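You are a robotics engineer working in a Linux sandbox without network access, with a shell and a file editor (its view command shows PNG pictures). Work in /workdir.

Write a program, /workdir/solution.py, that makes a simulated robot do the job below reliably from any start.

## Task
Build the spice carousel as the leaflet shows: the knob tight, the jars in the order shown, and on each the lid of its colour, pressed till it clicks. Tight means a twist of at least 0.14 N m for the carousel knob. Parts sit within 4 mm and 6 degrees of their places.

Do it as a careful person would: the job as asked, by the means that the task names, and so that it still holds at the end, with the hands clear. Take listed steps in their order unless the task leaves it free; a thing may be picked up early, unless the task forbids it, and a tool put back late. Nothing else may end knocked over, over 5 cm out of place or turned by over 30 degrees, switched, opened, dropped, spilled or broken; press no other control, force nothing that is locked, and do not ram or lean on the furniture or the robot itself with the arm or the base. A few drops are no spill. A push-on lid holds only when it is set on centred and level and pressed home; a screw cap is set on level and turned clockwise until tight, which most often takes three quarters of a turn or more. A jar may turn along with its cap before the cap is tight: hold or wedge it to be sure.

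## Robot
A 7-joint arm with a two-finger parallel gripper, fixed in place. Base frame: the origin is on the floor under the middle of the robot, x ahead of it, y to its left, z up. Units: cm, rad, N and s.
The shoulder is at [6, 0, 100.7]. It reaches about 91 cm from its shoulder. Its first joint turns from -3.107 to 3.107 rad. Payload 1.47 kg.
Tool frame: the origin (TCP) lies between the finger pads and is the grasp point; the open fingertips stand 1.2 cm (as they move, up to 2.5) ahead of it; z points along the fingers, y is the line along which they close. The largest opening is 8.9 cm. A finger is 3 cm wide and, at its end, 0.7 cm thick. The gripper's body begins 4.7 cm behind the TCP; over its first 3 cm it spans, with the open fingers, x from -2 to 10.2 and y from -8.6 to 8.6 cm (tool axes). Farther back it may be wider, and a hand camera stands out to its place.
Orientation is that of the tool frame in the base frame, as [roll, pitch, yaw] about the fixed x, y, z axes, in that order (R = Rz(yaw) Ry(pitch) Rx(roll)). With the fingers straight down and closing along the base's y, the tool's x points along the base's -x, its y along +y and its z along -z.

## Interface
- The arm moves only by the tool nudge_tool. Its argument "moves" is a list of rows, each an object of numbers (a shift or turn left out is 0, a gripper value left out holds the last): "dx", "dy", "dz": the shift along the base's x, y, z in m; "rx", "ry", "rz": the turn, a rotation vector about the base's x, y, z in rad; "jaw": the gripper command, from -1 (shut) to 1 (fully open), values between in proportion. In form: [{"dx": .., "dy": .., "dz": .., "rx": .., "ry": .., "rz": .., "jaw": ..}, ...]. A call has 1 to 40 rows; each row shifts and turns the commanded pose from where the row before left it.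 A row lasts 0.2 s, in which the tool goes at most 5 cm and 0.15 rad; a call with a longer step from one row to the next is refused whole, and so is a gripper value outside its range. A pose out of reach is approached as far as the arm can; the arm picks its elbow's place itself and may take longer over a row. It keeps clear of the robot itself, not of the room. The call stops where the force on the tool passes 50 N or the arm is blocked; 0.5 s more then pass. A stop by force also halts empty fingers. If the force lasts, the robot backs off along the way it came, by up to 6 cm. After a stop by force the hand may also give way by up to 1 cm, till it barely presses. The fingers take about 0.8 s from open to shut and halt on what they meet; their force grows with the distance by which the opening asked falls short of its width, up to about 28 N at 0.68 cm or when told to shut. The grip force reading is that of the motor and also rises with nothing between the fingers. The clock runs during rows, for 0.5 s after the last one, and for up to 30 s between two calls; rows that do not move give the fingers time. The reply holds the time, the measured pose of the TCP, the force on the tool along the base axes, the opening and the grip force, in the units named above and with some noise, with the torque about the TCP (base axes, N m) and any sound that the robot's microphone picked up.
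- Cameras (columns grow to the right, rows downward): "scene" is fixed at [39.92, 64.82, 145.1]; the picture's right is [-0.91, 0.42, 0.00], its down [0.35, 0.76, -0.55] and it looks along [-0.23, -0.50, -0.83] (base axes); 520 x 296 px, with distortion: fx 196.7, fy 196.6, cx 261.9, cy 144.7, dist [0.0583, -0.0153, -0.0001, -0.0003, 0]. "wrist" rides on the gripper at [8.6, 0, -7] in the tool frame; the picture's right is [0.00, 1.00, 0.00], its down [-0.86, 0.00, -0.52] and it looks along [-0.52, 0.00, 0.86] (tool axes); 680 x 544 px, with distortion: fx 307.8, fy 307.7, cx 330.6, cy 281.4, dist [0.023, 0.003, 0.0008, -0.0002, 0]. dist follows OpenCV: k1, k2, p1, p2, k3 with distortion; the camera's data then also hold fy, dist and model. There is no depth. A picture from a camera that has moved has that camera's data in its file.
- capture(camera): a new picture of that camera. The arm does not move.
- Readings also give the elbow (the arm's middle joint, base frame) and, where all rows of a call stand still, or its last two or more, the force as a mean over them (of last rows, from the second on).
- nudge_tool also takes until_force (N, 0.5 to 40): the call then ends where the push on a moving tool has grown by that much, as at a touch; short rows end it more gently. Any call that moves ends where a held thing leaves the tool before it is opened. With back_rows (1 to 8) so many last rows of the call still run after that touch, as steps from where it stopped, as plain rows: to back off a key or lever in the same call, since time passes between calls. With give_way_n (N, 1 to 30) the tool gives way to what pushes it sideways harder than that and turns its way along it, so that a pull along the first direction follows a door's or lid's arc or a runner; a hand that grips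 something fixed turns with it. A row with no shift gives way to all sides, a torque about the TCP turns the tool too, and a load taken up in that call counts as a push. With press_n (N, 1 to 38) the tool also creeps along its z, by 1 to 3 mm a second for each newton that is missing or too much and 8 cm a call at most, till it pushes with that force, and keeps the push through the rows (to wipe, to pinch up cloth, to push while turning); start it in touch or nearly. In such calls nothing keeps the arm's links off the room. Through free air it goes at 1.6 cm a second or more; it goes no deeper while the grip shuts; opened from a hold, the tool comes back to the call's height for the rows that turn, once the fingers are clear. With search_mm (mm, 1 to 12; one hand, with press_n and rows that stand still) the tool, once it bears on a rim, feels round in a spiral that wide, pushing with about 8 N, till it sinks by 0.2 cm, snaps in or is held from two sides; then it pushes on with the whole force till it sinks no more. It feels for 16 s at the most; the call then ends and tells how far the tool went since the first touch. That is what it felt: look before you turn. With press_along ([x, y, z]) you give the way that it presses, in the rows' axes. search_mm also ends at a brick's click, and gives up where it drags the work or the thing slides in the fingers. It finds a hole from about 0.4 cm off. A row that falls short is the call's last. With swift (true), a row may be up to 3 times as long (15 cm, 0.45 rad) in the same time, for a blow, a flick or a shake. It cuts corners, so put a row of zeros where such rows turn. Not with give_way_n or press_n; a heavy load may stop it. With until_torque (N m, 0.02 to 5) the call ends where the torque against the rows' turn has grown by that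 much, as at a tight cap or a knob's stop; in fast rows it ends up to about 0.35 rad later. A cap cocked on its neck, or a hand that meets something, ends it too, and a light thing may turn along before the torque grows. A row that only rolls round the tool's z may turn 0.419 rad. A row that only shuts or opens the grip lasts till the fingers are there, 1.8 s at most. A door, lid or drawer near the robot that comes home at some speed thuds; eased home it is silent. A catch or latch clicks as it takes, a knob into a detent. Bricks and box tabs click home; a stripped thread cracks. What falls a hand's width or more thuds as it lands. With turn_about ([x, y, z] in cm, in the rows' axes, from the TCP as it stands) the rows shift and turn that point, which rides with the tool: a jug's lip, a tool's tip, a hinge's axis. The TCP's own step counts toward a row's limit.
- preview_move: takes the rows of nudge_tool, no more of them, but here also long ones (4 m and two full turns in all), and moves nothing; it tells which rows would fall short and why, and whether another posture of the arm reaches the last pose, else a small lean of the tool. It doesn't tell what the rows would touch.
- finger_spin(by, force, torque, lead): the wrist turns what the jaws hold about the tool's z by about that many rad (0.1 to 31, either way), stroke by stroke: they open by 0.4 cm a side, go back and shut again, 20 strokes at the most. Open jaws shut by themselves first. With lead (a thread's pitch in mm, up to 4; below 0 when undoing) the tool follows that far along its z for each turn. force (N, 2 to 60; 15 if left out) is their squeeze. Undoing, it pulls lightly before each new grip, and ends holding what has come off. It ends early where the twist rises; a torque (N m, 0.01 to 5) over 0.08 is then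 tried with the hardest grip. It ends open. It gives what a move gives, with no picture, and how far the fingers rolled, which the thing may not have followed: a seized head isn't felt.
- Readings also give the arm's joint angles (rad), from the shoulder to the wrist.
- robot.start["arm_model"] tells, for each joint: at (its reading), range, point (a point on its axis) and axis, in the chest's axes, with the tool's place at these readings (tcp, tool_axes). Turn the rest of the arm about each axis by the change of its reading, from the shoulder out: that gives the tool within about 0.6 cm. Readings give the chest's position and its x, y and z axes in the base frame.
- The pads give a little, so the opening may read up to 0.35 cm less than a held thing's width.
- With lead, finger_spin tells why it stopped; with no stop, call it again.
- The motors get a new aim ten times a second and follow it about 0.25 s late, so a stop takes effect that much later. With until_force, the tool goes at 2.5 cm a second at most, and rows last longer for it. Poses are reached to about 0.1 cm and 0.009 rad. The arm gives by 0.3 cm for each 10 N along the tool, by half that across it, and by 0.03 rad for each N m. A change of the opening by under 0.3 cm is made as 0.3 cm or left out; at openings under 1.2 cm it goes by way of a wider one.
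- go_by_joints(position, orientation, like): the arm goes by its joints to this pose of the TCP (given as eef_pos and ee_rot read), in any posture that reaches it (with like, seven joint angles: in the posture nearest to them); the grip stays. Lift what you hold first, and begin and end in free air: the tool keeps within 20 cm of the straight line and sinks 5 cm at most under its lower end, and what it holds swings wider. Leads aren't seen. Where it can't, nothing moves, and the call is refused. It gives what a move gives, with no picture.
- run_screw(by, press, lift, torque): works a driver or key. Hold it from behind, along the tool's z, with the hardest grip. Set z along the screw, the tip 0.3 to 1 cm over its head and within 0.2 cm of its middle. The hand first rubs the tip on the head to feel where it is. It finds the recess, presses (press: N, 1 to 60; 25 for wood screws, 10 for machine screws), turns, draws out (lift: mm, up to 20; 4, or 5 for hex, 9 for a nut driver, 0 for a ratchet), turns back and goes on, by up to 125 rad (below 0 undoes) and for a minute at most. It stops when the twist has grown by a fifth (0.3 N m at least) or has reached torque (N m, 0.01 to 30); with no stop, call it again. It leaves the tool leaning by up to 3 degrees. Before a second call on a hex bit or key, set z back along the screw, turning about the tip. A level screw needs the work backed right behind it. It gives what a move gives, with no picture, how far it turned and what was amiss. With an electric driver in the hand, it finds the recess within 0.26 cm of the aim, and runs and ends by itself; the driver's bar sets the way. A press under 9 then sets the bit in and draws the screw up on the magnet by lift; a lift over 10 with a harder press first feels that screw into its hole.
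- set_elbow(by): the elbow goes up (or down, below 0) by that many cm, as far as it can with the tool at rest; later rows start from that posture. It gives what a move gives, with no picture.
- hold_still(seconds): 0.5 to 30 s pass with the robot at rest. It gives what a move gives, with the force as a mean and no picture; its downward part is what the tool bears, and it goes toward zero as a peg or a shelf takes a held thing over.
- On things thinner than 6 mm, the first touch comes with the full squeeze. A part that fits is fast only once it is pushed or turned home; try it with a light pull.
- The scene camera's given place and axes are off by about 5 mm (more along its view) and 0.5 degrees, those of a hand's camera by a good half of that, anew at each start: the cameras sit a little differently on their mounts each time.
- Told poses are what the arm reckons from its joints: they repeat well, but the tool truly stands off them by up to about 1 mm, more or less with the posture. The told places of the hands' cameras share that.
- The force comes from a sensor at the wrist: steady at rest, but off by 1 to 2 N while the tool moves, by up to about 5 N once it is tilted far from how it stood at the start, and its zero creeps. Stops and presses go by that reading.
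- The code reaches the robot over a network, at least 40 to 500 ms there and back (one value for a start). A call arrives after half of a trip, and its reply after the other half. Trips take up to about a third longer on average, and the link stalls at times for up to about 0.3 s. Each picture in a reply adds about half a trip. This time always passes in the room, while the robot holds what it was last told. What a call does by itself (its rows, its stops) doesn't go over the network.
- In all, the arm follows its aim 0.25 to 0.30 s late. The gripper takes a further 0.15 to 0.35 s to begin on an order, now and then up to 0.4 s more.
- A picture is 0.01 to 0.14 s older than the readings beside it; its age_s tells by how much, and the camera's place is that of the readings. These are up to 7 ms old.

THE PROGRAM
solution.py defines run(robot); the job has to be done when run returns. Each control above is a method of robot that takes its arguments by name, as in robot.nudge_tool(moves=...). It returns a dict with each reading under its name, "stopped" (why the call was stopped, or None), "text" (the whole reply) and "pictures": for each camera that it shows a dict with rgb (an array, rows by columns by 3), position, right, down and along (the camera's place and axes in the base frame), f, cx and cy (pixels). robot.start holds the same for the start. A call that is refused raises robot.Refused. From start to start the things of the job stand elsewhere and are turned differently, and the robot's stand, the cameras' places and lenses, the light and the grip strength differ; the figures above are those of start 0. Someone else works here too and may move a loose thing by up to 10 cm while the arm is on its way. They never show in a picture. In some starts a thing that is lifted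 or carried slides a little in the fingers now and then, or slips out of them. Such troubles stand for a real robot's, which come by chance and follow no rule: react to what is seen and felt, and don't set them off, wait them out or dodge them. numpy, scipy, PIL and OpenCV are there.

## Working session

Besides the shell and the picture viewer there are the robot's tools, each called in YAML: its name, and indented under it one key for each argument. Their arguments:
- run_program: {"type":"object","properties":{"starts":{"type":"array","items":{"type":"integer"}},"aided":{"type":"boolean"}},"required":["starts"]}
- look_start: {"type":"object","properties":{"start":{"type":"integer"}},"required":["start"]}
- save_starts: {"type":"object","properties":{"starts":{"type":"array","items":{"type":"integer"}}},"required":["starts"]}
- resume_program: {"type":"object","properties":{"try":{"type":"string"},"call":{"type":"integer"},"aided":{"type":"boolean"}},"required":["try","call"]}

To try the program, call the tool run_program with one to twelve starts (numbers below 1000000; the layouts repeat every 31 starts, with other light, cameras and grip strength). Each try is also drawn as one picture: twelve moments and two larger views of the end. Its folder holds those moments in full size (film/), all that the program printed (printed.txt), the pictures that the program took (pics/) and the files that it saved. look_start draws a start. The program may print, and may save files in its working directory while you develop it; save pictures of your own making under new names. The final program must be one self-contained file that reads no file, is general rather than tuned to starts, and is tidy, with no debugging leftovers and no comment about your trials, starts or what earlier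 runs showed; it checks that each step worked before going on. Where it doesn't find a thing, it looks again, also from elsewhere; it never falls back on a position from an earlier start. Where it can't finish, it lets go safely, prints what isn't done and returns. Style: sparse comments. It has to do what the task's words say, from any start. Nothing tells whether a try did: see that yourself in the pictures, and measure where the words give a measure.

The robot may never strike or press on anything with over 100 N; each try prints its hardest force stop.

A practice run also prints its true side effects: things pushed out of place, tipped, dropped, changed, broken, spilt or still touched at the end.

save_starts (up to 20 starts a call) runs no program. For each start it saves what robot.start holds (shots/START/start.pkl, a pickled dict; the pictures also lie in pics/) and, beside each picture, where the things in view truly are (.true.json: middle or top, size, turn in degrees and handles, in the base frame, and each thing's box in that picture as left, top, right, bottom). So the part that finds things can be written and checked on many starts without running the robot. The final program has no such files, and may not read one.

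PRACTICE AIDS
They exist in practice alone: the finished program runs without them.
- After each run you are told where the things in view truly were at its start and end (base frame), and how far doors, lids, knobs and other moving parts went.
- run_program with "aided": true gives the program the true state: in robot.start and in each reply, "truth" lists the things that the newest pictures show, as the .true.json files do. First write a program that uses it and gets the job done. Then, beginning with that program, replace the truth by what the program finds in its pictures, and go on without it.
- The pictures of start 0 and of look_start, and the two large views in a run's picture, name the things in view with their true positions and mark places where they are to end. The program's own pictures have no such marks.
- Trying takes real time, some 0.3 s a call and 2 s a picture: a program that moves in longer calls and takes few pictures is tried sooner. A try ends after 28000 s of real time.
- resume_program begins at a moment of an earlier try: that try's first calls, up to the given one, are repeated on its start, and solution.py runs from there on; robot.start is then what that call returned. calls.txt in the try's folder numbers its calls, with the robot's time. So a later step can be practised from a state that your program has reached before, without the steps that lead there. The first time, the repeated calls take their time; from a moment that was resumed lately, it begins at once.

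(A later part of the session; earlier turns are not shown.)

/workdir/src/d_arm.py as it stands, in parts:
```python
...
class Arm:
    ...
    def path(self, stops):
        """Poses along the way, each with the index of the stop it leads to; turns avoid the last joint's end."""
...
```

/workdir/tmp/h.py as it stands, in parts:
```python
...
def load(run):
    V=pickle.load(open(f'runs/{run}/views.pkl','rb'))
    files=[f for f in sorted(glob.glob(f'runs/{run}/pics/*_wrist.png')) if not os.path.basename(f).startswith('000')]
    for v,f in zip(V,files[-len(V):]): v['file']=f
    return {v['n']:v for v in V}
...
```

```bash
cd /workdir; cat src/e_job.py | head -620
```

```text
class Scene:
    """What is known of the table, of the loose parts on it and of the carousel."""

    def __init__(self, table, order):
        self.table, self.order = table, order
        self.loose, self.built, self.dropped, self.refuted = {}, {}, {}, []
        self.first_hole = 0
        names = [(kind, None) for kind in ('turntable', 'ring', 'sleeve', 'knob')]
        names += [(kind, colour) for kind in ('jar', 'lid') for colour in order]
        self.needed = {part.name: part for part in (Part(kind, UP, colour=colour) for kind, colour in names)}

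    def parts(self, *without):
        return [part for part in (*self.built.values(), *self.loose.values()) if part.name not in without]

    def seat(self, part):
        """Where this part's foot belongs."""
        spot = self.built['base'].foot
        if part.kind == 'lid':
            spot = self.built[f'{part.colour} jar'].foot
        elif part.kind == 'jar':
            spot = self.hole(part.colour, self.first_hole)
        return np.r_[spot[:2], TABLE + SEATS[part.kind]]

    def hole(self, colour, first):
        return self.built['ring'].holes()[(first - self.order.index(colour)) % 6]

    def mismatch(self, views, part):
        return off_colour(colour_of(views, part, self.table, self.parts()), part)

    def take_stock(self, views, again=True):
        """Finds the carousel and all loose parts; on a later look, those not seen where they were may have fallen."""
        if len(self.built) > 1:
            self.find_carousel(views, 12)
        else:
            base = find_standing(views, self.table, [Part('base', UP)], [])
            if not base:
                raise Trouble('the base was not found')
            self.built = {'base': base[0]}
        wanted = [part for name, part in self.needed.items() if name not in self.built]
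        found = {part.name: part for part in find_standing(views, self.table, wanted, [*self.built.values()])}
        before, self.loose = self.loose, {name: part for name, part in found.items() if part.radius > 5 or not again}
        for name, part in found.items():
            if part.radius < 5 and name in before and norm(part.middle - before[name].middle) < 0.7:
                self.loose[name] = before[name].resting(part.middle)
        for part in wanted:
            if again and part.radius < 5 and part.name not in self.loose:
                hints = [known[part.name].middle for known in (self.dropped, before, found) if part.name in known]
                fallen = find_fallen(views, self.table, before.get(part.name, part), self.parts(), hints, self.refuted)
                if fallen:
                    self.loose[part.name] = fallen
        logstock(self, wanted)  #DEV

    def carousel_at(self, x):
        """The built parts after a shift and a turn of the whole; further numbers shift single jars in their holes."""
        centre, spin, parts = self.built['base'].foot, turn(UP, x[2]), []
        for part in self.built.values():
            foot = centre + [x[0], x[1], 0] + spin @ (part.foot - centre)
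            if part.colour and len(x) > 3:
                foot[:2] += x[3:].reshape(-1, 2)[COLOURS.index(part.colour)]
            parts.append(part.at(foot, spin @ part.axes))
        return parts

    def find_carousel(self, views, half=0.6, extra=()):
        """Measures the carousel anew, within this distance of where it was."""
        guide = start = self.built.get('ring') or self.built.get('turntable') or self.built['base']
        others = [*self.loose.values(), *extra] if half < 2 else []
        if half > 2:
            plane = plane_grid(guide.foot, half + 10, 0.16)
            scores = circle_map(views, plane, TOPS[guide.kind]) * (apart(plane, guide.foot) < half)
            start = guide.at(peaks(scores, plane, 1, 1)[0])
        stack = [part.at(part.foot + start.foot - guide.foot) for part in self.built.values()]
        found = find_near(views, start, others + stack, min(half, 0.6))[0]
        x = np.r_[(found.foot - guide.foot)[:2], direction((found.axes @ guide.axes.T)[:, 0])]
        if half > 2:
            x = max(x + np.arange(6)[:, None] * UP * np.pi / 3, key=lambda y: self.likeness(views, self.carousel_at(y)))
        before, self.built = self.built, {part.name: part for part in self.carousel_at(x)}
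        for name, part in self.built.items():
            if part.colour:
                self.built[name] = part.at(self.seat(part))
        y = fit(views, self.carousel_at, [0.3, 0.3, 0.05] + [0.05] * 12, others)
        self.built = {part.name: part for part in self.carousel_at(y)}
        score, count = match(views, self.built[guide.name], others + [*self.built.values()])
        log('carousel', self.built['base'].foot[:2], 'moved', (self.built['base'].foot - before['base'].foot)[:2], x[2] + y[2], 'score', score, count)  #DEV
        if score < 0.2 or count < 25:
            self.built = before
            raise Trouble('the carousel is not where it was')

    def likeness(self, views, stack):
        """How well the pictures bear out the jars and lids of this carousel."""
        return sum(match(views, part, stack)[0] - 0.4 * off_colour(colour_of(views, part, self.table, stack), part)
                   for part in stack if part.colour)

    def confirm(self, view, name):
        """Measures a loose part anew from close by."""
        part, score, count = find_near([view], self.loose[name], self.parts())
        log('confirm', name, (part.foot - self.loose[name].foot)[:2], score, count, 'colour', self.mismatch([view], part))  #DEV
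        if score < (0.22 if self.mismatch([view], part) < 0.5 else 0.4) or count < 12:
            self.refuted.append(self.loose.pop(name))
            raise Trouble(f'the {name} is not where it was')
        if wrong_way_round([view], part, self.parts()):
            self.loose[name] = part.flipped()
            raise Trouble(f'the {name} lies the other way round')
        self.loose[name] = part
        return part

    def neighbours_stayed(self, view, part):
        for other in self.loose.values():
            if other.name != part.name and apart(other.middle, part.middle) < other.extent + 18:
                if len(view.edges(other, self.parts())[0]) > 0.6 * len(other.outline(view.eye)[0]):
                    if find_near([view], other, self.parts(), 0.4)[1] < 0.17:
                        log('neighbour', other.name)  #DEV
                        return False
        return True

    def find_seated(self, views, name):
        """The named part if it shows in its place in the carousel, fastened or not."""
        part = self.built.get(name, self.needed[name])
        seat = self.seat(part)
        part, score, count = find_near(views, part.at(seat), self.parts(), 0.25)
        log('seated', name, (part.foot - seat)[:2], score, count, 'colour', self.mismatch(views, part))  #DEV
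        off = apart(part.foot, seat)
        likely = part.kind in ('jar', 'sleeve') or score > 0.6 * self.mismatch(views, part) + 0.3 * off
        return part if likely and score > 0.22 and count > 20 and off < 0.4 else None

    def spare(self, part):
        return NARROW if part.upright and part.foot[2] > TABLE + 0.5 else WIDE

    def costs(self, part, tilt, headings=HEADINGS):
        """For each heading, how cramped it is to hold the part where it stands, in the carousel or on the table."""
        lift, others = 3, self.parts(part.name)
        if self.spare(part) == NARROW:
            lift, others = TABLE + ENTRIES[part.kind] + 1 - part.foot[2], self.parts(part.name, f'{part.colour} jar')
        opening = grip_width(part) + self.spare(part)
        return hand_costs(grip_position(part, headings, tilt), headings, tilt, lift, opening, self.table, others)

    def plan(self, part, noise, limit):
        """Tilt, heading at the pick and heading at the seat for building this part in; None if too cramped."""
        seat = self.seat(part)
        tilts = np.zeros(1) if part.kind == 'knob' else TILTS
        pick, place = (np.array([self.costs(posed, tilt) for tilt in tilts]) for posed in (part, part.at(seat)))
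        turning = HEADINGS[None, :] - HEADINGS[:, None]
        costs = pick[:, :, None] + place[:, None, :] + 0.02 * np.abs(wrap(turning))
        costs += 1.5 * (tilts[:, None, None] - GRIPS[part.kind][2]) ** 2 + noise(costs.shape)
        if part.kind == 'ring':
            costs += 0.1 * np.cos(6 * (direction(part.axes[:, 0]) + turning - azimuth(seat)))
        tilt, first, second = np.unravel_index(costs.argmin(), costs.shape)
        log('plan', part.name, costs.min(), 'tilt', tilts[tilt], wrap(HEADINGS[first] - azimuth(part.foot)), wrap(HEADINGS[second] - azimuth(seat)), pick[tilt, first], place[tilt, second])  #DEV
        return (tilts[tilt], HEADINGS[first], HEADINGS[second]) if costs.min() < limit else None

    def grips(self, part):
        """Ways (cost, tilt, heading) to lift the part off the table; those that turn a tipped one up cost least."""
        options = []
        for tilt in np.r_[-0.9, -0.8, TILTS] if part.upright else np.r_[TIPPING, TILTS[::2]]:
            headings, extra = HEADINGS, 1.5 * (tilt - GRIPS[part.kind][2]) ** 2 + 1.5 * (not part.upright)
            if turns_up(part, tilt):
                extra = 0.3 * (part.kind == 'lid' and (tilt > 0) != part.lying)
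            if part.lying:
                headings = direction(part.axis) + np.pi * np.array([tilt > 0] if turns_up(part, tilt) else [0, 1])
            costs = self.costs(part, tilt, headings) + extra
            options += [(cost, tilt, heading) for cost, heading in zip(costs, headings) if cost < np.inf]
        return sorted(options)

    def free_spots(self, part, avoid):
        """Places on the table with room all round, the handiest first."""
        table = self.table
        spots = table.origin + grid(steps(40, 1.5), steps(40, 1.5), [0]) @ table.axes.T
        room = np.minimum(table.room(spots) + (1 if part.radius > 5 else -1), table.left - table.local(spots)[:, 1] - 5)
        for other in [*self.parts(part.name), *avoid]:
            room = np.minimum(room, apart(spots, other.middle) - (9.1 if other.kind == 'base' else other.extent))
        merit = np.minimum(room - part.extent, 7) - 0.5 * np.maximum(np.abs(apart(spots, SHOULDER) - 50) - 13, 0)
        merit, fits = np.exp(merit - 0.02 * apart(spots, part.middle)), room > part.extent + 1
        return peaks(merit[fits], spots[fits], min((fits.sum() + 3) // 4, 40), 3.5)

    def plan_aside(self, held, tilt, source, avoid):
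        """Spot and heading for setting a part down with room round it, and a way to turn it up if it is tipped."""
        opening = grip_width(source) + WIDE
        for spot in self.free_spots(source, avoid) + [source.middle] * (source.upright and not avoid):
            positions, rests = zip(*(rest_pose(held, spot, heading, tilt) for heading in HEADINGS))
            costs = hand_costs(np.array(positions), HEADINGS, tilt, 10, opening, self.table, self.parts(held.name))
            for index in np.argsort(costs)[:(costs < 1.5).sum():2]:
                if rests[index].upright or min(self.grips(rests[index]), default=[9])[0] < 1:
                    log('aside', spot, tilt, wrap(HEADINGS[index] - azimuth(spot)), costs[index])  #DEV
                    return spot, HEADINGS[index]
        return None

    def nearer(self, part, limit):
        """The freest place within this distance of the shoulder to which a large part can be drawn."""
        ways = flat(azimuth(part.foot) + np.pi + steps(1.2, 0.1))
        lengths = np.arange(0.5, apart(part.foot, SHOULDER) - limit + 3, 0.25)
        goals = part.foot + np.vstack(lengths[:, None, None] * ways)
        goals = goals[apart(goals, SHOULDER) < limit - 0.5]
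        crowding = 2 * (self.table.left - self.table.local(goals)[:, 1] < part.radius)
        for other in self.parts(part.name):
            crowding += apart(goals, other.middle) < other.extent + (part.radius + 0.5 if other.radius > 5 else 9.6)
        return goals[(crowding + 0.2 * apart(goals, part.foot)).argmin()]

    def shut_in(self, part):
        """Whether this loose part will be hard to grip once the carousel has grown."""
        centre = self.built['base'].foot
        if part.radius > 5 or apart(part.foot, centre) > 20:
            return False
        stack = [Part(kind, centre + SEATS[kind] * UP) for kind in ('ring', 'sleeve')]
        if part.colour:
            stack += [Part('lid', centre + HOLE_CIRCLE * flat(angle) + SEATS['lid'] * UP) for angle in HEADINGS[::4]]
            stack += [Part('knob', centre + SEATS['knob'] * UP)]
        opening = grip_width(part) + WIDE
        return all(hand_costs(grip_position(part, HEADINGS, tilt), HEADINGS, tilt, 3, opening, self.table, stack).min()
                   > 1 - 1.5 * tilt ** 2 for tilt in sorted(TILTS, key=abs))

    def choose_holes(self):
        """Chooses the hole for the first jar so that all jars and lids are handiest to put in."""
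        def by_tilt(part):
            return np.array([self.costs(part, tilt).min() for tilt in TILTS])

        small = [part for part in self.loose.values() if part.colour and part.upright]
        picks = {part.name: by_tilt(part) + 1.5 * TILTS ** 2 for part in small}
        places = {kind: [by_tilt(Part(kind, np.r_[hole[:2], TABLE + SEATS[kind]]))
                         for hole in self.built['ring'].holes()] for kind in ('jar', 'lid')}
        self.first_hole = min(range(6), key=lambda first: sum(
            min((picks[part.name] + places[part.kind][(first - self.order.index(part.colour)) % 6]).min(), 3)
            for part in small))


class Job:
    def __init__(self, robot):
        self.robot, self.arm = robot, Arm(robot)
        self.random = np.random.default_rng(0)
        self.mount = np.zeros(6)
        self.scene = self.home = self.held = self.source = None
        self.gap = self.rest_tilt = self.knob_turn = 0.0
        self.fastened, self.done, self.rechecked, self.taken = set(), set(), set(), []

    # Looking

    def look(self):
        picture = self.robot.capture(camera='wrist')['pictures']['wrist']
        logview(self, picture)  #DEV
        return View(picture, self.mount, (self.arm.position, self.arm.axes, self.arm.width))

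    def overlook(self, middle, turns):
        """Pictures of the whole table from above its middle, with the camera looking these ways."""
        way, views = azimuth(middle), []
        for swing, tilt, height in turns:
            position = SHOULDER + min(apart(middle, SHOULDER) - 14, 52) * flat(way) - 6 * flat(way + swing)
            position[2] = TABLE + height
            self.travel(position, way + swing, tilt, OPEN)
            views.append(self.look())
        return views

    def find_workplace(self):
        """The middle between the two bamboo discs."""
        arm, start = self.arm, self.robot.start['pictures']
        views = [View(start['scene']), View(start['wrist'], hand=(arm.position, arm.axes, arm.width))]
        middle, sure = find_discs(views)
< truncated lines 257-334 >
...rt=trials[best])
            options.append((0.82 * match([view], build(x)[0], others)[0], x))
        x = max(options, key=lambda option: option[0] - 0.06 * norm(option[1][:3] * [1, 1, 3]))[1]
        log('held', part.name, x, match([view], build(x)[0], others)[0], options[1][0])  #DEV
        foot, axes = shifted(x)
        self.held = part.at(foot, axes @ turn(UP, x[4]))

    # Moving

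    def cruise(self, position):
        """This position at the height at which fingers and load pass over everything."""
        load = fingertip(self.arm.width) + 0.8
        if self.held:
            load = norm(self.held.foot) + (0.3 if self.in_hand().upright else 2.5)
        return np.r_[position[:2], TABLE + load + (18.2 if self.scene and 'knob' in self.scene.built else 16.2)]

    def roomy(self, position):
        """The nearest position at which the hand can turn freely."""
        if self.scene is None:
            return position
        table = self.scene.table
        ahead, aside, height = table.local(position)
        return table.origin + table.axes @ [min(ahead, table.back - 5), min(aside, table.left - 16), height]

    def straighten(self):
        """Brings the elbow up and the shoulder back if they have swung round."""
        self.arm.raise_elbow()
        if abs(self.arm.joints[2]) > 1.3:
            log('untwist', self.arm.joints)  #DEV
            self.cross(self.home, azimuth(self.home) + np.pi, 0.0)
            self.arm.untwist()

    def travel(self, goal, heading, tilt, opening=None):
        if not self.held:
            self.straighten()
        self.cross(goal, heading, tilt, opening)

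    def cross(self, goal, heading, tilt, opening=None):
        """Goes up, across with the hand hanging fairly straight, and down to the goal."""
        arm = self.arm
        leave, arrive = (np.r_[p[:2], max(p[2], self.cruise(p)[2])] for p in (arm.aim[0], goal))
        before, after = np.clip([arm.tilt, tilt], -0.7, 0.5)
        stops = [(leave, arm.heading, arm.tilt), (leave, arm.heading, before)] * int(leave[2] > arm.aim[0][2] + 0.3)
        for point, way, lean in ((leave, arm.heading, before), (arrive, heading, after)):
            inner = self.roomy(point)
            if apart(inner, point) > 1:
                spare = roll(inner, way, lean)
                stops.append((inner, way + spare - np.clip(spare, -MAX_ROLL, MAX_ROLL), lean))
        stops += [(arrive, heading, after), (arrive, heading, tilt), (goal, heading, tilt)]
        if not arm.follow(stops, opening):
            self.check_hold()
            raise Trouble(f'the arm was stopped on its way: {arm.stopped}')

    def rise(self):
        position = self.cruise(self.arm.aim[0])
        if position[2] > self.arm.aim[0][2]:
            self.arm.move(position)

    def holding(self):
        return self.held is not None and abs(self.arm.width - self.gap) < 1.0

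    def check_hold(self):
        if self.held and not self.holding():
            name = self.held.name
            self.scene.dropped[name], self.held = self.in_hand(), None
            raise Trouble(f'the {name} left the fingers')

    def upright_tilt(self):
        return np.arctan2(-self.held.axis[0], -self.held.axis[2])

    # Handling

    def pick(self, name, tilt, heading):
        arm, scene = self.arm, self.scene
        part = scene.loose[name]
        width, spare = grip_width(part), scene.spare(part)

        def approach(over):
            way = heading + part.lying * wrap(2 * (direction(part.axis) - heading)) / 2
            position = grip_position(part, way, tilt)
            if over:
                fingers = fingertip(width) * np.cos(tilt) + 1.5 * abs(np.sin(tilt))
                position[2] = max(top for _, _, top in part.columns()) + 2 + fingers
            arm.resync()
            if not arm.follow([(position, way, tilt)], until_force=6):
                raise Trouble(f'the fingers met something on their way to the {name}')

        self.travel(self.cruise(grip_position(part, heading, tilt)), heading, tilt, width + spare)
        view = self.look()
        part = scene.confirm(view, name)
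        if name not in self.rechecked and not scene.neighbours_stayed(view, part):
            self.rechecked.add(name)
            raise Trouble(f'something near the {name} has moved')
        approach(over=True)
        part = scene.confirm(self.look(), name)
        approach(over=False)
        arm.set_opening(0)
        log('grip', name, arm.width, tilt)  #DEV
        if abs(arm.width - width) > 0.45:
            if part.kind == 'jar' and abs(arm.width - 2 * part.radius) < 0.35:
                scene.loose[name] = part.flipped()
            arm.set_opening(width + spare)
            raise Trouble(f'the {name} is not between the fingers')
        del scene.loose[name]
        scene.dropped.pop(name, None)
        self.held, self.source = in_tool(part, arm.position, arm.axes), part
        self.gap, self.rest_tilt = arm.width, tilt_at_rest(part, tilt)
        from_wall = scene.table.left - scene.table.local(part.middle)[1] - part.extent
        arm.move(arm.aim[0] + 1.5 * UP + np.clip(from_wall - 1, -1, 0) * scene.table.axes[:, 1])
        self.check_hold()

    def let_go(self, spare):
        part, self.held = self.in_hand(), None
        self.arm.set_opening(self.gap + spare + 0.05)
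        return part

    def set_down(self, spot, heading):
        arm, tilt = self.arm, self.rest_tilt
        position, rest = rest_pose(self.held, spot, heading, tilt)
        self.travel(self.cruise(position), heading, tilt)
        self.check_hold()
        self.measure_held(self.look())
        if rest.upright:
            tilt = np.clip(self.upright_tilt(), TIPPING[0] - 0.05, TIPPING[-1] + 0.05)
        position, rest = rest_pose(self.held, spot, heading, tilt)
        arm.follow([(position + 9 * UP, heading, tilt)])
        arm.move(position - 0.5 * UP, until_force=3)
        self.check_hold()
        log('set down', self.held.name, arm.position - position, arm.stopped)  #DEV
        if arm.position[2] > position[2] + 1.0 + 0.7 * len(self.taken):
            self.taken.append(rest)
            raise Trouble('the place for setting down is taken')
        self.taken = []
        self.scene.loose[rest.name] = self.let_go(WIDE).resting(spot)
        self.rise()

    def move_aside(self, name, avoid=()):
        """Moves a part to a free spot, a tipped one turned a quarter if possible; if it is hemmed in, a neighbour."""
        scene = self.scene
        target = scene.loose[name]
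        if target.radius > 5 and apart(target.foot, SHOULDER) > MAX_HUB_DISTANCE and not scene.grips(target):
            return self.slide_disc(target)
        gaps = {part: apart(part.middle, target.middle) - part.extent for part in scene.loose.values()}
        for part in [target] + sorted((part for part in gaps if part is not target and gaps[part] < 10), key=gaps.get):
            grips = sorted(scene.grips(part), key=lambda grip: grip[0] + 0.05 * self.random.random())
            shunned = [*avoid] + [Part('ring', target.middle)] * (part is not target) + [target] * target.upright
            for tilt in dict.fromkeys(tilt for _, tilt, _ in grips):
                heading = next(heading for _, other, heading in grips if other == tilt)
                held = in_tool(part, grip_position(part, heading, tilt), attitude(heading, tilt))
                plan = scene.plan_aside(held, tilt_at_rest(part, tilt), part, shunned)
                if plan:
                    log('move aside', part.name, part.axis, tilt, wrap(heading - azimuth(part.middle)))  #DEV
                    self.pick(part.name, tilt, heading)
                    return self.set_down(*plan)
        scene.table.slack = min(scene.table.slack + 0.4, MAX_SLACK)
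        raise Trouble(f'there is no way to move the {name}')

    def clear_place(self, part, goal, radius):
        for other in list(self.scene.loose.values()):
            if other.radius < 5 and apart(other.middle, goal) < other.extent + radius:
                self.move_aside(other.name, [part.at(goal)])

    def make_room(self):
        """Clears the turntable's place, and slides the base nearer if the hand could not stand upright over it."""
        base = self.scene.built['base']
        if apart(base.foot, SHOULDER) > MAX_BASE_DISTANCE:
            self.slide_base(self.scene.nearer(base, MAX_BASE_DISTANCE))
        else:
            self.clear_place(base, base.foot, 9.0)

    def hand_for_drawing(self, part, goal, offset, opening):
        """Offset from the part's foot, heading and tilt at which the hand has room here and at the goal."""
        scene, tilts = self.scene, TILTS[TILTS < -0.45]
        costs = np.array([sum(
            hand_costs(place + offset(HEADINGS, tilt), HEADINGS, tilt, 5, opening, scene.table,
                       scene.parts(part.name) + [part.at(place)] * (part.kind == 'base'))
            for place in (part.foot, goal)) for tilt in tilts])
        if costs.min() == np.inf:
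            raise Trouble(f'there is no way to draw the {part.name} nearer')
        row, column = np.unravel_index(costs.argmin(), costs.shape)
        return offset(HEADINGS[column], tilts[row]), HEADINGS[column], tilts[row]

    def slide_base(self, goal):
        """Draws the base over the table by the foot of its post."""
        arm, scene = self.arm, self.scene
        base, post = scene.built['base'], Part('turntable', SEATS['turntable'] * UP)
        self.clear_place(base, goal, 9.6)
        offset, heading, tilt = self.hand_for_drawing(base, goal, functools.partial(grip_position, post), 3)
        self.travel(self.cruise(base.foot + offset), heading, tilt, 4)
        scene.find_carousel([self.look()])
        if not arm.move(scene.built['base'].foot + offset, until_force=6):
            raise Trouble('the fingers met something beside the post')
        arm.set_opening(0)
        arm.move(goal + offset, until_force=25)
        arm.set_opening(4)
        scene.built['base'] = base.at(np.r_[(arm.position - offset)[:2], TABLE])
        self.rise()
        scene.find_carousel([self.look()], 3)
        if apart(scene.built['base'].foot, SHOULDER) > MAX_BASE_DISTANCE:
            raise Trouble('the base did not come near enough')

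    def slide_disc(self, disc):
        """Draws a disc whose hub is out of reach nearer, with the shut fingers pressed on its top."""
        arm, scene = self.arm, self.scene
        goal = scene.nearer(disc, min(apart(disc.foot, SHOULDER) - 3, MAX_HUB_DISTANCE))
        self.clear_place(disc, goal, 9.6)
        spot = 7.5 * flat(direction(goal - disc.foot)) + disc.profile[1, 1] * UP
        offset, heading, tilt = self.hand_for_drawing(
            disc, goal, lambda way, lean: spot - attitude(way, lean) @ [-1.5, 0, fingertip(0)], 0)
        self.travel(self.cruise(disc.foot + offset), heading, tilt, OPEN)
        disc = scene.confirm(self.look(), disc.name)
        arm.follow([(disc.foot + offset + 3 * UP, heading, tilt)], 0, until_force=6)
        arm.move(disc.foot + offset - UP, until_force=3)
        arm.resync()
        way = np.linspace(arm.position, arm.position + goal - disc.foot, 16)
        arm.follow([(point, heading, tilt) for point in way], press_n=6, press_along=[0, 0, -1])
        self.survey(disc.name)

    # Building

    def over_seat(self, heading, height):
        """The pose that holds the part upright over its seat with its foot this high above the table."""
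        tilt = self.upright_tilt()
        foot = np.r_[self.scene.seat(self.held)[:2], TABLE + height]
        return foot - attitude(heading, tilt) @ self.held.foot, heading, tilt

    def hover(self, heading):
        """Carries the held part over its seat and measures both."""
        position, _, tilt = self.over_seat(heading, 0)
        self.travel(self.cruise(position), heading, tilt)
        self.check_hold()
        view = self.look()
        self.measure_held(view)
        if self.held.radius < 5:
            self.scene.find_carousel([view], extra=[self.in_hand()])
        if self.held.kind == 'knob' and (abs(self.upright_tilt()) > 0.06 or abs(self.held.middle[0]) > 0.35):
            raise Trouble('the knob sits askew in the fingers')
        if abs(self.upright_tilt() - self.rest_tilt) > 0.15:
            raise Trouble(f'the {self.held.name} has turned in the fingers')

    def descend(self, heading):
        """Lowers the held part over its seat until it bears on something."""
        arm, entry, rest = self.arm, ENTRIES[self.held.kind], RESTS[self.held.kind]
        height = max(self.in_hand().foot[2] - TABLE, entry + 2)
        arm.follow([self.over_seat(heading, height), self.over_seat(heading, entry + 1.6)])
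        self.check_hold()
        arm.resync()
        arm.follow([self.over_seat(heading, entry + 0.8), self.over_seat(heading, rest - 0.4)], until_force=4)
        if not arm.stopped and arm.move(arm.aim[0] - 0.5 * UP, until_force=3) and arm.reply['ft_force'][2] < 3:
            self.check_hold()
            raise Trouble(f'there is nothing under the {self.held.name}')

    def lower(self, heading):
        """Brings the held part down to its seat, feeling for the way in or aiming anew if it catches."""
        name, kind, seat = self.held.name, self.held.kind, self.scene.seat(self.held)
        for attempt in range(10):
            low = TABLE + RESTS[kind] + 0.35 + 0.1 * attempt * (kind not in ('knob', 'lid'))
            foot = self.in_hand().foot
            if attempt == 0 or (foot[2] > TABLE + ENTRIES[kind] - 0.3 and apart(foot, seat) > 0.25):
                self.descend(heading)
            else:
                self.arm.press(7, search_mm=4)
                if self.holding() and self.in_hand().foot[2] > low:
                    self.measure_held(self.look())
            self.check_hold()
            log('lowered', name, self.in_hand().foot - [*seat[:2], TABLE + RESTS[kind]], self.arm.reply['ft_force'])  #DEV
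            if self.in_hand().foot[2] < low:
                return
        raise Trouble(f'the {name} does not go down to its seat')

    def snap_on(self, name):
        """Presses the lid in the fingers until it clicks."""
        for force in (26, 34):
            self.arm.press(force, rows=4)
            log('pressed', force, self.arm.heard, self.arm.position, self.arm.reply.get('mean force'))  #DEV
            if 'snap' in self.arm.heard or 'click' in self.arm.heard:
                return self.fastened.add(name)
        raise Trouble(f'the {name} did not click')

    def screw_on(self):
        """Turns the knob between the fingers down the stud until it is tight."""
        arm, knob = self.arm, self.scene.built['knob']
        for _ in range(10):
            rolled, stiff = arm.spin(by=12, force=15, torque=KNOB_TORQUE, lead=KNOB_LEAD)
            self.knob_turn += rolled
            log('spin', rolled, arm.stopped, arm.position - knob.foot)  #DEV
            if stiff and self.knob_turn > KNOB_LEAST_TURN:
```

```bash
cd /workdir; sed -n 255,336p src/e_job.py; echo ......; sed -n 620,763p src/e_job.py
```

```text
        views = [View(start['scene']), View(start['wrist'], hand=(arm.position, arm.axes, arm.width))]
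        middle, sure = find_discs(views)
        if sure[0] < 0.2:
            middle = SHOULDER + 60 * flat(0.3)
        for swing in (-1.6, -0.6, 0.6, 1.6):
            self.home = np.r_[(SHOULDER + 40 * flat(azimuth(middle)))[:2], TABLE + 40]
            arm.follow([(self.home, arm.heading + azimuth(self.home) - azimuth(arm.position), 0.0)], OPEN)
            self.travel(self.home, azimuth(middle) + swing, 0.0)
            views += [self.look(), View(self.robot.capture(camera='scene')['pictures']['scene'])]
            middle, sure = find_discs(views)
            if sure[1] > 0.35:
                break
        return middle

    def get_bearings(self):
        """Finds the table, reads the leaflet, and finds all parts while fitting the camera's seat to them."""
        middle, views = self.find_workplace(), []
        for turns in SURVEYS:
            views += self.overlook(middle, turns)
            large = find_standing(views, Table(views, middle), [Part(kind, UP) for kind in LARGE], [])
            if len(large) < 3:
                continue
            self.mount, _ = calibrate(views, large)
            table = Table(views, middle)
            order = read_order(views, table)
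            if order:
                scene = self.scene = Scene(table, order)
                scene.take_stock(views, again=False)
                self.mount, parts = calibrate(views, scene.parts())
                for part in parts:
                    (scene.built if part.kind == 'base' else scene.loose)[part.name] = part
                    table.right = min(table.right, table.local(part.foot)[1] - 1.5)
                log('mount', self.mount, order, table.left - table.right, table.back - table.front)  #DEV
                return
        raise Trouble('the large parts or the leaflet were not found')

    def survey(self, name):
        """Looks over the table for everything, and from more sides if the named part does not show."""
        scene, views = self.scene, []
        for turns in SURVEYS:
            views += self.overlook(scene.table.origin, turns)
            seated = scene.find_seated(views, name)
            if seated and seated.radius > 5:
                scene.built.setdefault(name, seated)
            elif not seated and name not in self.fastened:
                scene.built.pop(name, None)
            scene.take_stock(views)
            if name not in scene.built and name not in scene.loose:
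                seated = scene.find_seated(views, name)
                if seated:
                    scene.built[name] = seated
            if name in scene.built or (name in scene.loose and scene.loose[name].upright):
                return

    def in_hand(self):
        """The held part as it stands in the room."""
        part = self.held
        return part.at(self.arm.position + self.arm.axes @ part.foot, self.arm.axes @ part.axes)

    def measure_held(self, view):
        """Finds how the held part sits between the fingers."""
        arm, part, others = self.arm, self.held, self.scene.parts()
        pivot = np.array([0, 0, fingertip(arm.width) - 0.7])

        def shifted(x):
            pitch = turn((0, 1, 0), x[..., 2])
            return pivot + x[..., [0, 3, 1]] + pitch @ (part.foot - pivot), pitch @ part.axes

        def build(x):
            foot, axes = shifted(x)
            return [part.at(arm.position + arm.axes @ foot, arm.axes @ axes @ turn(UP, x[4]))]

        spread = [0.3, 0.3, 0.05, 0.1, 0.1 if part.kind == 'ring' else 1e-4]
        x = fit([view], build, spread, others, (7, 4, 2.5, 1.5))
        options = [(0.25, np.zeros(5)), (match([view], build(x)[0], others)[0], x)]
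        for along in steps(1.2, 0.3):
            trials = grid(along + steps(0.1, 0.1), steps(1.2, 0.1), steps(0.3, 0.05), steps(0.15, 0.15), [0])
            feet, axes = shifted(trials)
            best = best_pose([view], self.in_hand(), arm.position + feet @ arm.axes.T, arm.axes @ axes, others)
            x = fit([view], build, spread, others, start=trials[best])
            options.append((0.82 * match([view], build(x)[0], others)[0], x))
        x = max(options, key=lambda option: option[0] - 0.06 * norm(option[1][:3] * [1, 1, 3]))[1]
......
            if stiff and self.knob_turn > KNOB_LEAST_TURN:
                self.fastened.add('knob')
                self.rise()
                return arm.follow([(arm.aim[0], arm.heading + arm.joints[6] / 2, 0.0)])
            if stiff:
                arm.spin(by=-self.knob_turn - 2, force=15, lead=-KNOB_LEAD)
                self.knob_turn = 0.0
            left = max(RESTS['knob'] - SEATS['knob'] - 0.1 * KNOB_LEAD * self.knob_turn / (2 * np.pi), 0)
            arm.follow([(grip_position(knob, arm.heading, 0.0) + left * UP, arm.heading, 0.0)])
        raise Trouble('the knob does not get tight')

    def put_in(self, name, attempt):
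        """Takes a loose part, turning it up first if it has fallen over, and sets it on its seat."""
        scene = self.scene
        for moves in range(6):
            if name not in scene.loose:
                raise Trouble(f'the {name} was not found')
            part = scene.loose[name]
            limit = np.inf if moves or attempt > 1 else 1.5
            plan = part.upright and scene.plan(part, lambda shape: 0.1 * attempt * self.random.random(shape), limit)
            if plan:
                break
            self.move_aside(name)
        else:
            raise Trouble(f'there is no way to put the {name} in its place')
        tilt, first, second = plan
        self.pick(name, tilt, first)
        self.hover(second)
        self.arm.heard = ''
        self.lower(second)
        seat = scene.seat(part)
        if part.kind == 'lid':
            self.snap_on(name)
        if part.kind == 'knob':
            self.held, self.knob_turn = None, 0.0
            scene.built[name] = Part('knob', seat)
            return self.screw_on()
        scene.built[name] = part.at(seat, turn(UP, direction(self.let_go(NARROW).axes[:, 0])))
        self.rise()

    def fasten(self, name):
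        """Goes back to a knob or a lid that sits in its place but is not fast yet."""
        arm, scene = self.arm, self.scene
        part = scene.built[name]
        tilts = np.zeros(1) if part.kind == 'knob' else TILTS
        costs = np.array([scene.costs(part, tilt) + 1.5 * tilt ** 2 for tilt in tilts])
        if costs.min() == np.inf:
            raise Trouble(f'there is no way to grip the {name}')
        row, column = np.unravel_index(costs.argmin(), costs.shape)
        heading, tilt = HEADINGS[column], tilts[row]
        self.travel(self.cruise(grip_position(part, heading, tilt)), heading, tilt, grip_width(part) + NARROW)
        scene.find_carousel([self.look()])
        position = grip_position(scene.built[name], heading, tilt) + (RESTS[part.kind] - SEATS[part.kind]) * UP
        if not arm.move(position, until_force=6):
            raise Trouble(f'the fingers met something on their way to the {name}')
        if part.kind == 'knob':
            return self.screw_on()
        arm.set_opening(0)
        arm.heard = ''
        try:
            self.snap_on(name)
        finally:
            arm.set_opening(grip_width(part) + NARROW)
            self.rise()

    def step(self, name, attempt):
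        scene = self.scene
        kind = scene.needed[name].kind
        if name not in scene.built:
            if kind == 'turntable':
                self.make_room()
            elif attempt < 3:
                for other in list(scene.loose):
                    if other != name and scene.shut_in(scene.loose[other]):
                        self.move_aside(other)
            if kind == 'jar' and not any(part.colour for part in scene.built.values()):
                scene.choose_holes()
            self.put_in(name, attempt)
        elif kind in ('knob', 'lid') and name not in self.fastened:
            self.fasten(name)
        else:
            return
        view = self.look()
        scene.find_carousel([view])
        if not scene.find_seated([view], name):
            raise Trouble(f'the {name} does not show in its place')

    def free_hand(self):
        if self.holding():
            self.rise()
            plan = self.scene.plan_aside(self.held, self.rest_tilt, self.source, self.taken)
            if not plan:
                raise Trouble(f'there is no room to set the {self.held.name} down')
            self.set_down(*plan)
        self.held = None
        self.rise()

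    def build(self):
        self.get_bearings()
        for name in self.scene.needed:
            for attempt in range(ATTEMPTS):
                try:
                    if attempt:
                        self.free_hand()
                        self.survey(name)
                    self.step(name, attempt)
                    break
                except Trouble as trouble:
                    log('TROUBLE', name, trouble)  #DEV
                    if attempt == ATTEMPTS - 1:
                        raise
            self.done.add(name)
            self.scene.table.slack = 0.0
        self.inspect()

    def inspect(self):
        """Takes the hand well clear and checks that every part is still in its place."""
        scene = self.scene
        views = self.overlook(scene.table.origin, SURVEYS[1])
        scene.find_carousel(views, 12)
        for name, part in scene.built.items():
            if part.kind in ('ring', 'knob', 'lid') and not scene.find_seated(views, name):
                self.done.discard(name)
                raise Trouble(f'the {name} does not show in its place')

    def give_up(self, reason):
        with contextlib.suppress(Trouble):
            self.free_hand()
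        with contextlib.suppress(Trouble):
            if self.holding():
                self.arm.move(np.r_[self.arm.position[:2], TABLE], until_force=3)
                self.let_go(WIDE)
                self.rise()
        left = [name for name in self.scene.needed if name not in self.done] if self.scene else ['everything']
        print(f'Stopped because {reason}. Not done: {", ".join(left)}.')


def run(robot):
    job = Job(robot)
    try:
        job.build()
    except Trouble as trouble:
        job.give_up(trouble)
    logend(job)  #DEV
```

```bash
cd /workdir; cat tmp/b_tip2.py; cat tmp/mkresume.py; cat mk.sh; cat src/z_dev.py; sed -n 1,60p runs/029_start105/log.txt | cut -c1-330
```

```text
def run(robot):
    job=restore(robot); sc=job.scene; sc.table.slack=0.0; job.home=np.r_[(SHOULDER + 40 * flat(azimuth(sc.table.origin)))[:2], TABLE + 40]
    sc.confirm=lambda view,name: sc.loose[name]
    sc.neighbours_stayed=lambda *a: True
    job.measure_held=lambda v: None
    for name,n in TIPS:
        try:
            sc.loose[name]=sc.loose[name].flipped()
            for i in range(n):
                job.move_aside(name)
        except Trouble as t:
            log('TROUBLE setup',t); job.free_hand()
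        log('expected',name,sc.loose[name].middle,-sc.loose[name].axis)
        p=sc.loose[name]; sc.loose[name]=p.at(p.foot,np.eye(3)).resting(p.middle)
    del sc.confirm, sc.neighbours_stayed, job.measure_held
    log('SETUP DONE')
    try:
        job.build()
    except Trouble as trouble:
        job.give_up(trouble)
    logend(job)
TIPS=(('yellow lid',2),('orange lid',2),('red lid',2),('green lid',1))
# usage: mkresume.py run view_n dev_body_file : appends a dev run() that restores the job's knowledge
import sys,pickle,base64
run,n,body=sys.argv[1:4]
v={x['n']:x for x in pickle.load(open(f'/workdir/runs/{run}/views.pkl','rb'))}[int(n)]
def plain(x):
    import numpy as np
    if isinstance(x,dict): return {k:plain(y) for k,y in x.items()}
    if isinstance(x,(list,tuple)): return [plain(y) for y in x]
    if isinstance(x,(np.ndarray,np.generic)): return x.tolist()
    return x
st=plain({k:v.get(k) for k in ('mount','parts','built','table','order','first')})
open('/workdir/solution.py','a').write(f'''
ST={st!r}
def restore(robot):
    job=Job(robot); job.mount=np.array(ST['mount'])
    t=Table.__new__(Table); t.__dict__.update({{k:np.array(v) for k,v in ST['table'].items()}})
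    sc=job.scene=Scene(t,ST['order'] or ['red','black','blue','orange','green','yellow'])
    for k,f,a,c in ST['parts']:
        p=Part(k,f,np.array(a),c)
        if p.name not in ST['built']: sc.loose[p.name]=p
    P={{Part(k,f,None,c).name:Part(k,f,np.array(a),c) for k,f,a,c in ST['parts']}}
    sc.built={{n:P[n] for n in ST['built']}}
    job.fastened={{n for n in sc.built if n=='knob' or 'lid' in n}}
    sc.first_hole=ST['first'] or 0
    j=[p for p in sc.built.values() if p.kind=='jar']
    if j: sc.first_hole=min(range(6),key=lambda k: apart(sc.hole(j[0].colour,k),j[0].foot))
    job.get_bearings=lambda: None
    return job
'''+open(body).read())
#!/bin/bash
cd /workdir
if [ "$1" = final ]; then cat src/[a-e]_*.py | grep -v '#DEV' > solution.py; else cat src/[a-e]_*.py src/z_dev.py > solution.py; fi
python -m py_compile solution.py && wc -l solution.py


import pickle, time  #DEV
np.set_printoptions(precision=2, suppress=True, linewidth=200)  #DEV
LOG = open('log.txt', 'w'); STATE = dict(n=0, t=0, views=[], truth={}, t0=time.time(), short=[])  #DEV
def fmt(a):  #DEV
    if isinstance(a, (float, np.floating)): return f'{a:.2f}'  #DEV
    if isinstance(a, list) and a and isinstance(a[0], (float, np.floating)): return str(np.array(a))  #DEV
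    return str(a)  #DEV
def log(*a):  #DEV
    line = f"{STATE['n']} " + ' '.join(fmt(x) for x in a); LOG.write(line + '\n'); LOG.flush()  #DEV
    if a[0] == 'TROUBLE': STATE['short'].append(line)  #DEV
def logreply(arm):  #DEV
    r = arm.reply  #DEV
    if 'text' in r and hasattr(arm, 'aim'): STATE['n'] += 1  #DEV
    for t in r.get('truth') or []: STATE['truth'][t['name']] = t  #DEV
    skip = ('text', 'truth', 'pictures', 'chest axes', 'chest position', 'elbow', 't', 'eef_pos', 'ee_rot', 'ft_force', 'ft_torque', 'width', 'grip_force', 'joint angles', 'mean force', "joints allow a turn about the tool's z of", 'arm_model')  #DEV
    extra = {k[:30]: str(v)[:70] for k, v in r.items() if v is not None and k not in skip}  #DEV
    e = arm.position - arm.aim[0] if hasattr(arm, 'aim') else 0  #DEV
    log('  .', r['t'], arm.position, 'e', e, 'F', r['ft_force'], 'w', r['width'], 'q', np.array(r['joint angles']), extra or '')  #DEV
def logview(job, picture):  #DEV
    STATE['n'] += 1  #DEV
    STATE['views'].append(dict(n=STATE['n'], mount=job.mount, hand=(job.arm.position, job.arm.axes, job.arm.width), cam={k: v for k, v in picture.items() if k != 'rgb'},  #DEV
        parts=[(p.kind, p.foot, p.axes, p.colour) for p in (job.scene.parts() if job.scene else []) + ([job.in_hand()] if job.held else [])], held=job.held and (job.held.kind, job.held.foot, job.held.axes, job.held.colour), built=job.scene and list(job.scene.built), table=job.scene and vars(job.scene.table), order=job.scene and job.scene.order, first=job.scene and job.scene.first_hole))  #DEV
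    pickle.dump(STATE['views'], open('views.pkl', 'wb'))  #DEV
def logstock(job, wanted):  #DEV
    log('stock', len(job.loose), 'of', len(wanted), ' '.join(f'{n}{p.middle[:2].round(1)}' + ('' if p.upright else str(p.axis)) for n, p in job.loose.items()))  #DEV
def logtruth(job, name):  #DEV
    pass  #DEV
def logend(job):  #DEV
    print('done', len(job.done), 'real', round(time.time() - STATE['t0']), 'cpu', round(time.process_time()), *STATE['short'][:8], sep='; ')  #DEV
0   . 510.30 [42.63 49.13 95.29] e 0 F [0.1 0.  0.2] w 4.08 q [ 0.95  0.61 -0.06  1.22  0.09  1.42  0.49] {'taken': ''}
0 aside [52.19 29.91 74.  ] -1.04 1.13 0.36
0 move aside yellow lid [-0. -0. -1.] 0.53 -2.74
1   . 515.10 [47.9  17.13 95.47] e [0.1  0.01 0.09] F [0.1 0.6 0. ] w 5.80 q [ 0.59  0.38 -0.13  1.58 -0.12  1.69 -0.32] 
3   . 522.10 [47.76 17.18 80.51] e [-0.04  0.06  0.01] F [0.1 0.4 0.1] w 5.80 q [ 0.61  0.56 -0.16  1.76 -0.08  1.33 -0.29] 
5   . 524.50 [47.79 17.06 76.96] e [-0.01 -0.06 -0.04] F [0.2 0.6 0.1] w 5.80 q [ 0.6   0.62 -0.15  1.78 -0.09  1.25 -0.29] 
6   . 526.40 [47.78 17.08 76.93] e [-0.02 -0.04 -0.07] F [0.  0.4 0.2] w 4.16 q [ 0.6   0.62 -0.15  1.78 -0.09  1.25 -0.29] 
6 grip yellow lid 4.16 0.53
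7   . 527.20 [47.75 17.05 78.42] e [-0.05 -0.07 -0.08] F [-0.1  0.3 -0.1] w 4.16 q [ 0.6   0.59 -0.15  1.78 -0.09  1.28 -0.29] 
8   . 535.10 [52.02 32.02 95.95] e [ 0.1   0.04 -0.1 ] F [ 1.1  1.2 -0.5] w 4.16 q [ 1.06  1.02 -0.34  0.79 -0.54  2.02  2.15] 
10   . 536.80 [52.04 32.05 85.55] e [ 0.12  0.07 -0.09] F [1.3 1.5 0.1] w 4.16 q [ 1.06  1.1  -0.31  0.92 -0.49  1.85  2.29] 
11   . 541.40 [51.99 32.   76.55] e [0.07 0.02 0.41] F [1.2 0.9 0.7] w 4.16 q [ 1.03  1.27 -0.29  0.86 -0.45  1.77  2.36] {'stopped': 'stopped in row 3: the force on the tool changed by as much as was aske', 'stopped in row 3': 'the force on the tool changed by as much as was asked; the commanded p'}
11 set down yellow lid [ 0.07  0.02 -0.09] stopped in row 3: the force on the tool changed by as much as was asked; the commanded pose now lies on the row's line, as far along as the tool got
12   . 543.50 [51.99 31.99 76.66] e [ 0.   -0.01  0.11] F [ 1.3  1.3 -0.3] w 5.84 q [ 1.03  1.27 -0.29  0.86 -0.45  1.77  2.36] 
13   . 545.40 [52.01 32.04 95.06] e [ 0.02  0.04 -0.05] F [ 1.3  1.3 -0.9] w 5.84 q [ 1.07  1.01 -0.36  0.84 -0.52  1.98  2.16] 
13 aside [52.19 29.91 74.  ] -0.96 1.13 0.25
13 move aside yellow lid [ 0.13 -0.99 -0.  ] 0.61 1.13
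14   . 549.10 [52.48 27.98 95.16] e [ 0.03 -0.02  0.05] F [-0.4  0.   0.1] w 5.84 q [ 0.5   0.18 -0.17  1.97  0.76  1.01  1.35] 
16   . 555.00 [52.53 27.94 83.03] e [ 0.08 -0.06  0.03] F [-0.3 -0.2  0.1] w 5.84 q [ 0.47  0.39 -0.12  2.04  0.95  0.82  1.09] 
18   . 558.40 [52.4  28.05 76.95] e [-0.05  0.05 -0.05] F [-0.4 -0.2  0. ] w 5.84 q [ 0.44  0.52 -0.07  2.02  1.06  0.74  0.96] 
19   . 560.40 [52.37 28.04 76.96] e [-0.08  0.04 -0.04] F [-0.5 -0.3  0. ] w 4.16 q [ 0.44  0.52 -0.07  2.02  1.05  0.74  0.96] 
19 grip yellow lid 4.16 0.61
20   . 561.30 [52.38 28.   78.38] e [-0.07  0.   -0.12] F [-0.3 -0.1 -0.4] w 4.16 q [ 0.45  0.49 -0.08  2.03  1.03  0.76  0.99] 
21   . 566.20 [51.95 30.88 97.45] e [-0.13  0.1  -0.11] F [ 1.3  0.9 -0.9] w 4.16 q [ 1.02  0.87 -0.24  0.95 -0.56  1.96  2.19] 
23   . 568.00 [52.04 30.91 85.72] e [-0.04  0.14 -0.01] F [ 1.5  1.2 -0.3] w 4.16 q [ 1.    0.97 -0.22  1.1  -0.52  1.75  2.34] 
24   . 572.70 [52.03 30.83 76.77] e [-0.05  0.06  0.54] F [1.4 0.9 0.4] w 4.16 q [ 0.99  1.12 -0.21  1.08 -0.49  1.65  2.41] {'stopped': 'stopped in row 3: the force on the tool changed by as much as was aske', 'stopped in row 3': 'the force on the tool changed by as much as was asked; the commanded p'}
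24 set down yellow lid [-0.05  0.06  0.04] stopped in row 3: the force on the tool changed by as much as was asked; the commanded pose now lies on the row's line, as far along as the tool got
25   . 574.00 [52.03 30.83 76.76] e [ 0.    0.   -0.01] F [ 1.5  1.  -0.1] w 5.80 q [ 0.99  1.12 -0.21  1.08 -0.49  1.65  2.41] 
26   . 576.00 [52.01 30.88 95.18] e [-0.02  0.05  0.06] F [1.4 1.1 0. ] w 5.80 q [ 1.03  0.87 -0.26  1.01 -0.53  1.89  2.22] 
26 expected yellow lid [52.19 29.91 74.85] [-0.  0. -1.]
26 aside [16.1  55.33 74.  ] -1.04 -1.13 0.22
26 move aside orange lid [-0. -0. -1.] 0.53 1.40
27   . 583.70 [30.81 26.34 95.15] e [-0.06  0.01  0.03] F [-0.5 -0.1  0.1] w 5.80 q [ 0.93 -0.34 -0.39  2.47  0.47  1.08  1.24] 
29   . 590.50 [30.85 26.28 80.5 ] e [-0.02 -0.05  0.  ] F [-0.4 -0.1  0.2] w 5.80 q [ 0.97  0.03 -0.39  2.57  0.83  0.78  0.82] 
31   . 592.90 [30.91 26.31 76.95] e [ 0.04 -0.02 -0.05] F [-0.5 -0.2  0.1] w 5.80 q [ 0.96  0.15 -0.36  2.56  0.96  0.73  0.69] 
32   . 594.80 [30.9  26.29 76.95] e [ 0.03 -0.04 -0.05] F [-0.5 -0.3  0.3] w 4.20 q [ 0.96  0.15 -0.36  2.56  0.96  0.73  0.69] 
32 grip orange lid 4.20 0.53
33   . 595.60 [30.84 26.32 78.45] e [-0.03 -0.01 -0.05] F [-0.7 -0.4  0. ] w 4.20 q [ 0.96  0.1  -0.37  2.57  0.9   0.74  0.75] 
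34   . 604.40 [19.73 52.11 96.12] e [ 1.6  -3.76  0.02] F [ 0.1  0.1 -0.1] w 4.20 q [ 1.3   0.29 -0.23  1.75  0.64  1.28 -2.  ] 
35   . 606.80 [17.95 55.96 96.04] e [-0.18  0.09 -0.06] F [-0.3  0.5 -0.5] w 4.20 q [ 1.02  1.08  0.06  0.64  0.75  2.11 -2.18] 
37   . 608.60 [17.95 56.02 85.66] e [-0.18  0.15 -0.09] F [-0.1  0.2 -0.3] w 4.20 q [ 1.05  1.17  0.02  0.76  0.71  1.97 -2.32] 
38   . 613.20 [18.53 56.82 78.19] e [0.4  0.95 1.94] F [-0.1  0.5 -0.1] w 4.20 q [ 1.05  1.34  0.04  0.64  0.67  1.89 -2.38] {'the forearm leant on something': '', 'hardest press of base, trunk o': '48 N'}
39   . 614.30 [18.61 56.96 78.1 ] e [0.48 1.09 1.85] F [-0.3  0.4 -0.4] w 4.20 q [ 1.05  1.33  0.05  0.65  0.66  1.88 -2.39] {'stopped': 'stopped in row 1: the arm was blocked (forearm on something outside); ', 'the forearm leant on something': '', 'hardest press of base, trunk o': '58 N', 'stops so far': '1', 'stopped in row 1'
39 set down orange lid [0.48 1.09 1.35] stopped in row 1: the arm was blocked (forearm on something outside); the commanded pose is now the measured one
39 TROUBLE setup the place for setting down is taken
40   . 616.70 [18.64 56.83 96.04] e [ 0.03 -0.13 -0.06] F [-0.1  0.5 -0.2] w 4.20 q [ 0.99  1.08  0.14  0.64  0.69  2.06 -2.22] {'the forearm leant on something': '', 'hardest press of base, trunk o': '58 N', 'stops so far': '1'}
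```

```bash
cd /workdir; ./mk.sh; cat tmp/h.py | head -40; cat > tmp/t30.py <<'E'
import sys,pickle,glob; sys.path.insert(0,'/workdir/tmp'); sys.path.insert(0,'/workdir')
import numpy as np
np.set_printoptions(precision=2,suppress=True,linewidth=200)
st=pickle.load(open(sorted(glob.glob('shots/*/start.pkl'))[0],'rb'))
print(st['arm_model'], st['chest position'], st['chest axes'])
E
python tmp/t30.py; cat runs/029_start105/calls.txt | tail -8 | cut -c1-300; ls runs/029_start105 runs/029_start105/film
```

```text
1782 solution.py
import pickle,sys,time,glob,os
exec(''.join(open(f).read() for f in sorted(glob.glob('/workdir/src/[a-e]_*.py'))))
def log(*a): print(*a)
def logstock(*a): pass
np.set_printoptions(precision=2, suppress=True, linewidth=200)
def load(run):
    V=pickle.load(open(f'runs/{run}/views.pkl','rb'))
    files=[f for f in sorted(glob.glob(f'runs/{run}/pics/*_wrist.png')) if not os.path.basename(f).startswith('000')]
    for v,f in zip(V,files[-len(V):]): v['file']=f
    return {v['n']:v for v in V}
def mkview(v):
    pic=dict(v['cam'],rgb=cv2.imread(v['file'])[...,::-1].copy())
    return View(pic,v['mount'],v['hand'])
def mktable(v):
    t=Table.__new__(Table); t.slack=0.0; t.__dict__.update(v['table']); return t
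def mkparts(v): return [Part(*p) for p in v['parts']]
def show(v,parts,z=1,crop=None):
    im=(np.clip(v.image*0.45,0,1)**0.8*255).astype(np.uint8)[...,::-1].copy()
    im=cv2.resize(im,None,fx=z,fy=z,interpolation=cv2.INTER_CUBIC)
    for p in parts:
        pts,_=v.edges(p,parts)
        for u in v.project(p.foot+pts@p.axes.T): cv2.circle(im,tuple(np.round(((u+0.5)*z-0.5)*8).astype(int)),5,(0,255,0),-1,cv2.LINE_AA,3)
    if crop is not None:
        c=(v.project(np.array(crop[0],float))*z).astype(int); h=crop[1]
        im=cv2.getRectSubPix(im,(2*h,2*h),(float(c[0]),float(c[1])))
    return im
def tile(ims,n,path='tmp/m.png'):
    ims=ims+[np.zeros_like(ims[0])]*(-len(ims)%n)
    cv2.imwrite(path,np.vstack([np.hstack(ims[i:i+n]) for i in range(0,len(ims),n)]))
{'at': [1.72316, -0.30788, 0.01676, 1.99735, 0.00489, 1.45229, -1.40255], 'range': [[-3.05433, 3.05433], [-2.02458, 2.05949], [-3.05433, 3.05433], [-0.05236, 3.15905], [-3.05433, 3.05433], [-1.65806, 3.10669], [-3.05433, 3.05433]], 'point': [[6.0, 0.0, 0.0], [6.0, 0.0, 0.0], [7.35, -8.77, 27.92], [6.5, -3.84, 29.51], [0.63, 30.59, 33.15], [0.63, 30.59, 33.15], [-0.64, 38.08, 23.45]], 'axis': [[0.0, 0.0, 1.0], [-0.9884, -0.1517, 0.0], [0.046, -0.2995, 0.953], [-0.9859, -0.1675, -0.0051], [-0.1658, 0.979, -0.1185], [-0.986, -0.167, -0.0002], [0.0003, -0.0003, -1.0]], 'slides': [False, False, False, False, False, False, False], 'tcp': [-0.63, 38.07, 8.47], 'tool_axes': [[-1.0, 0.0005, -0.0003], [0.0005, 1.0, -0.0003], [0.0003, -0.0003, -1.0]]} [-0.0, 0.01, 100.71] [[1.0, 0.0004, 0.0], [-0.0004, 1.0, 0.0], [0.0, 0.0, 1.0]]
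196 595.6 s nudge_tool
197 604.4 s nudge_tool
198 606.8 s nudge_tool
199 607.0 s capture
200 608.6 s nudge_tool
201 613.2 s nudge_tool
202 614.3 s nudge_tool
203 616.7 s nudge_tool
runs/029_start105:
calls.txt
film
film.png
log.txt
pics
printed.txt
solution.py
views.pkl

runs/029_start105/film:
00_0s.png
01_37s.png
02_60s.png
03_79s.png
04_104s.png
05_127s.png
06_200s.png
07_325s.png
08_386s.png
09_456s.png
10_535s.png
11_617s.png
```

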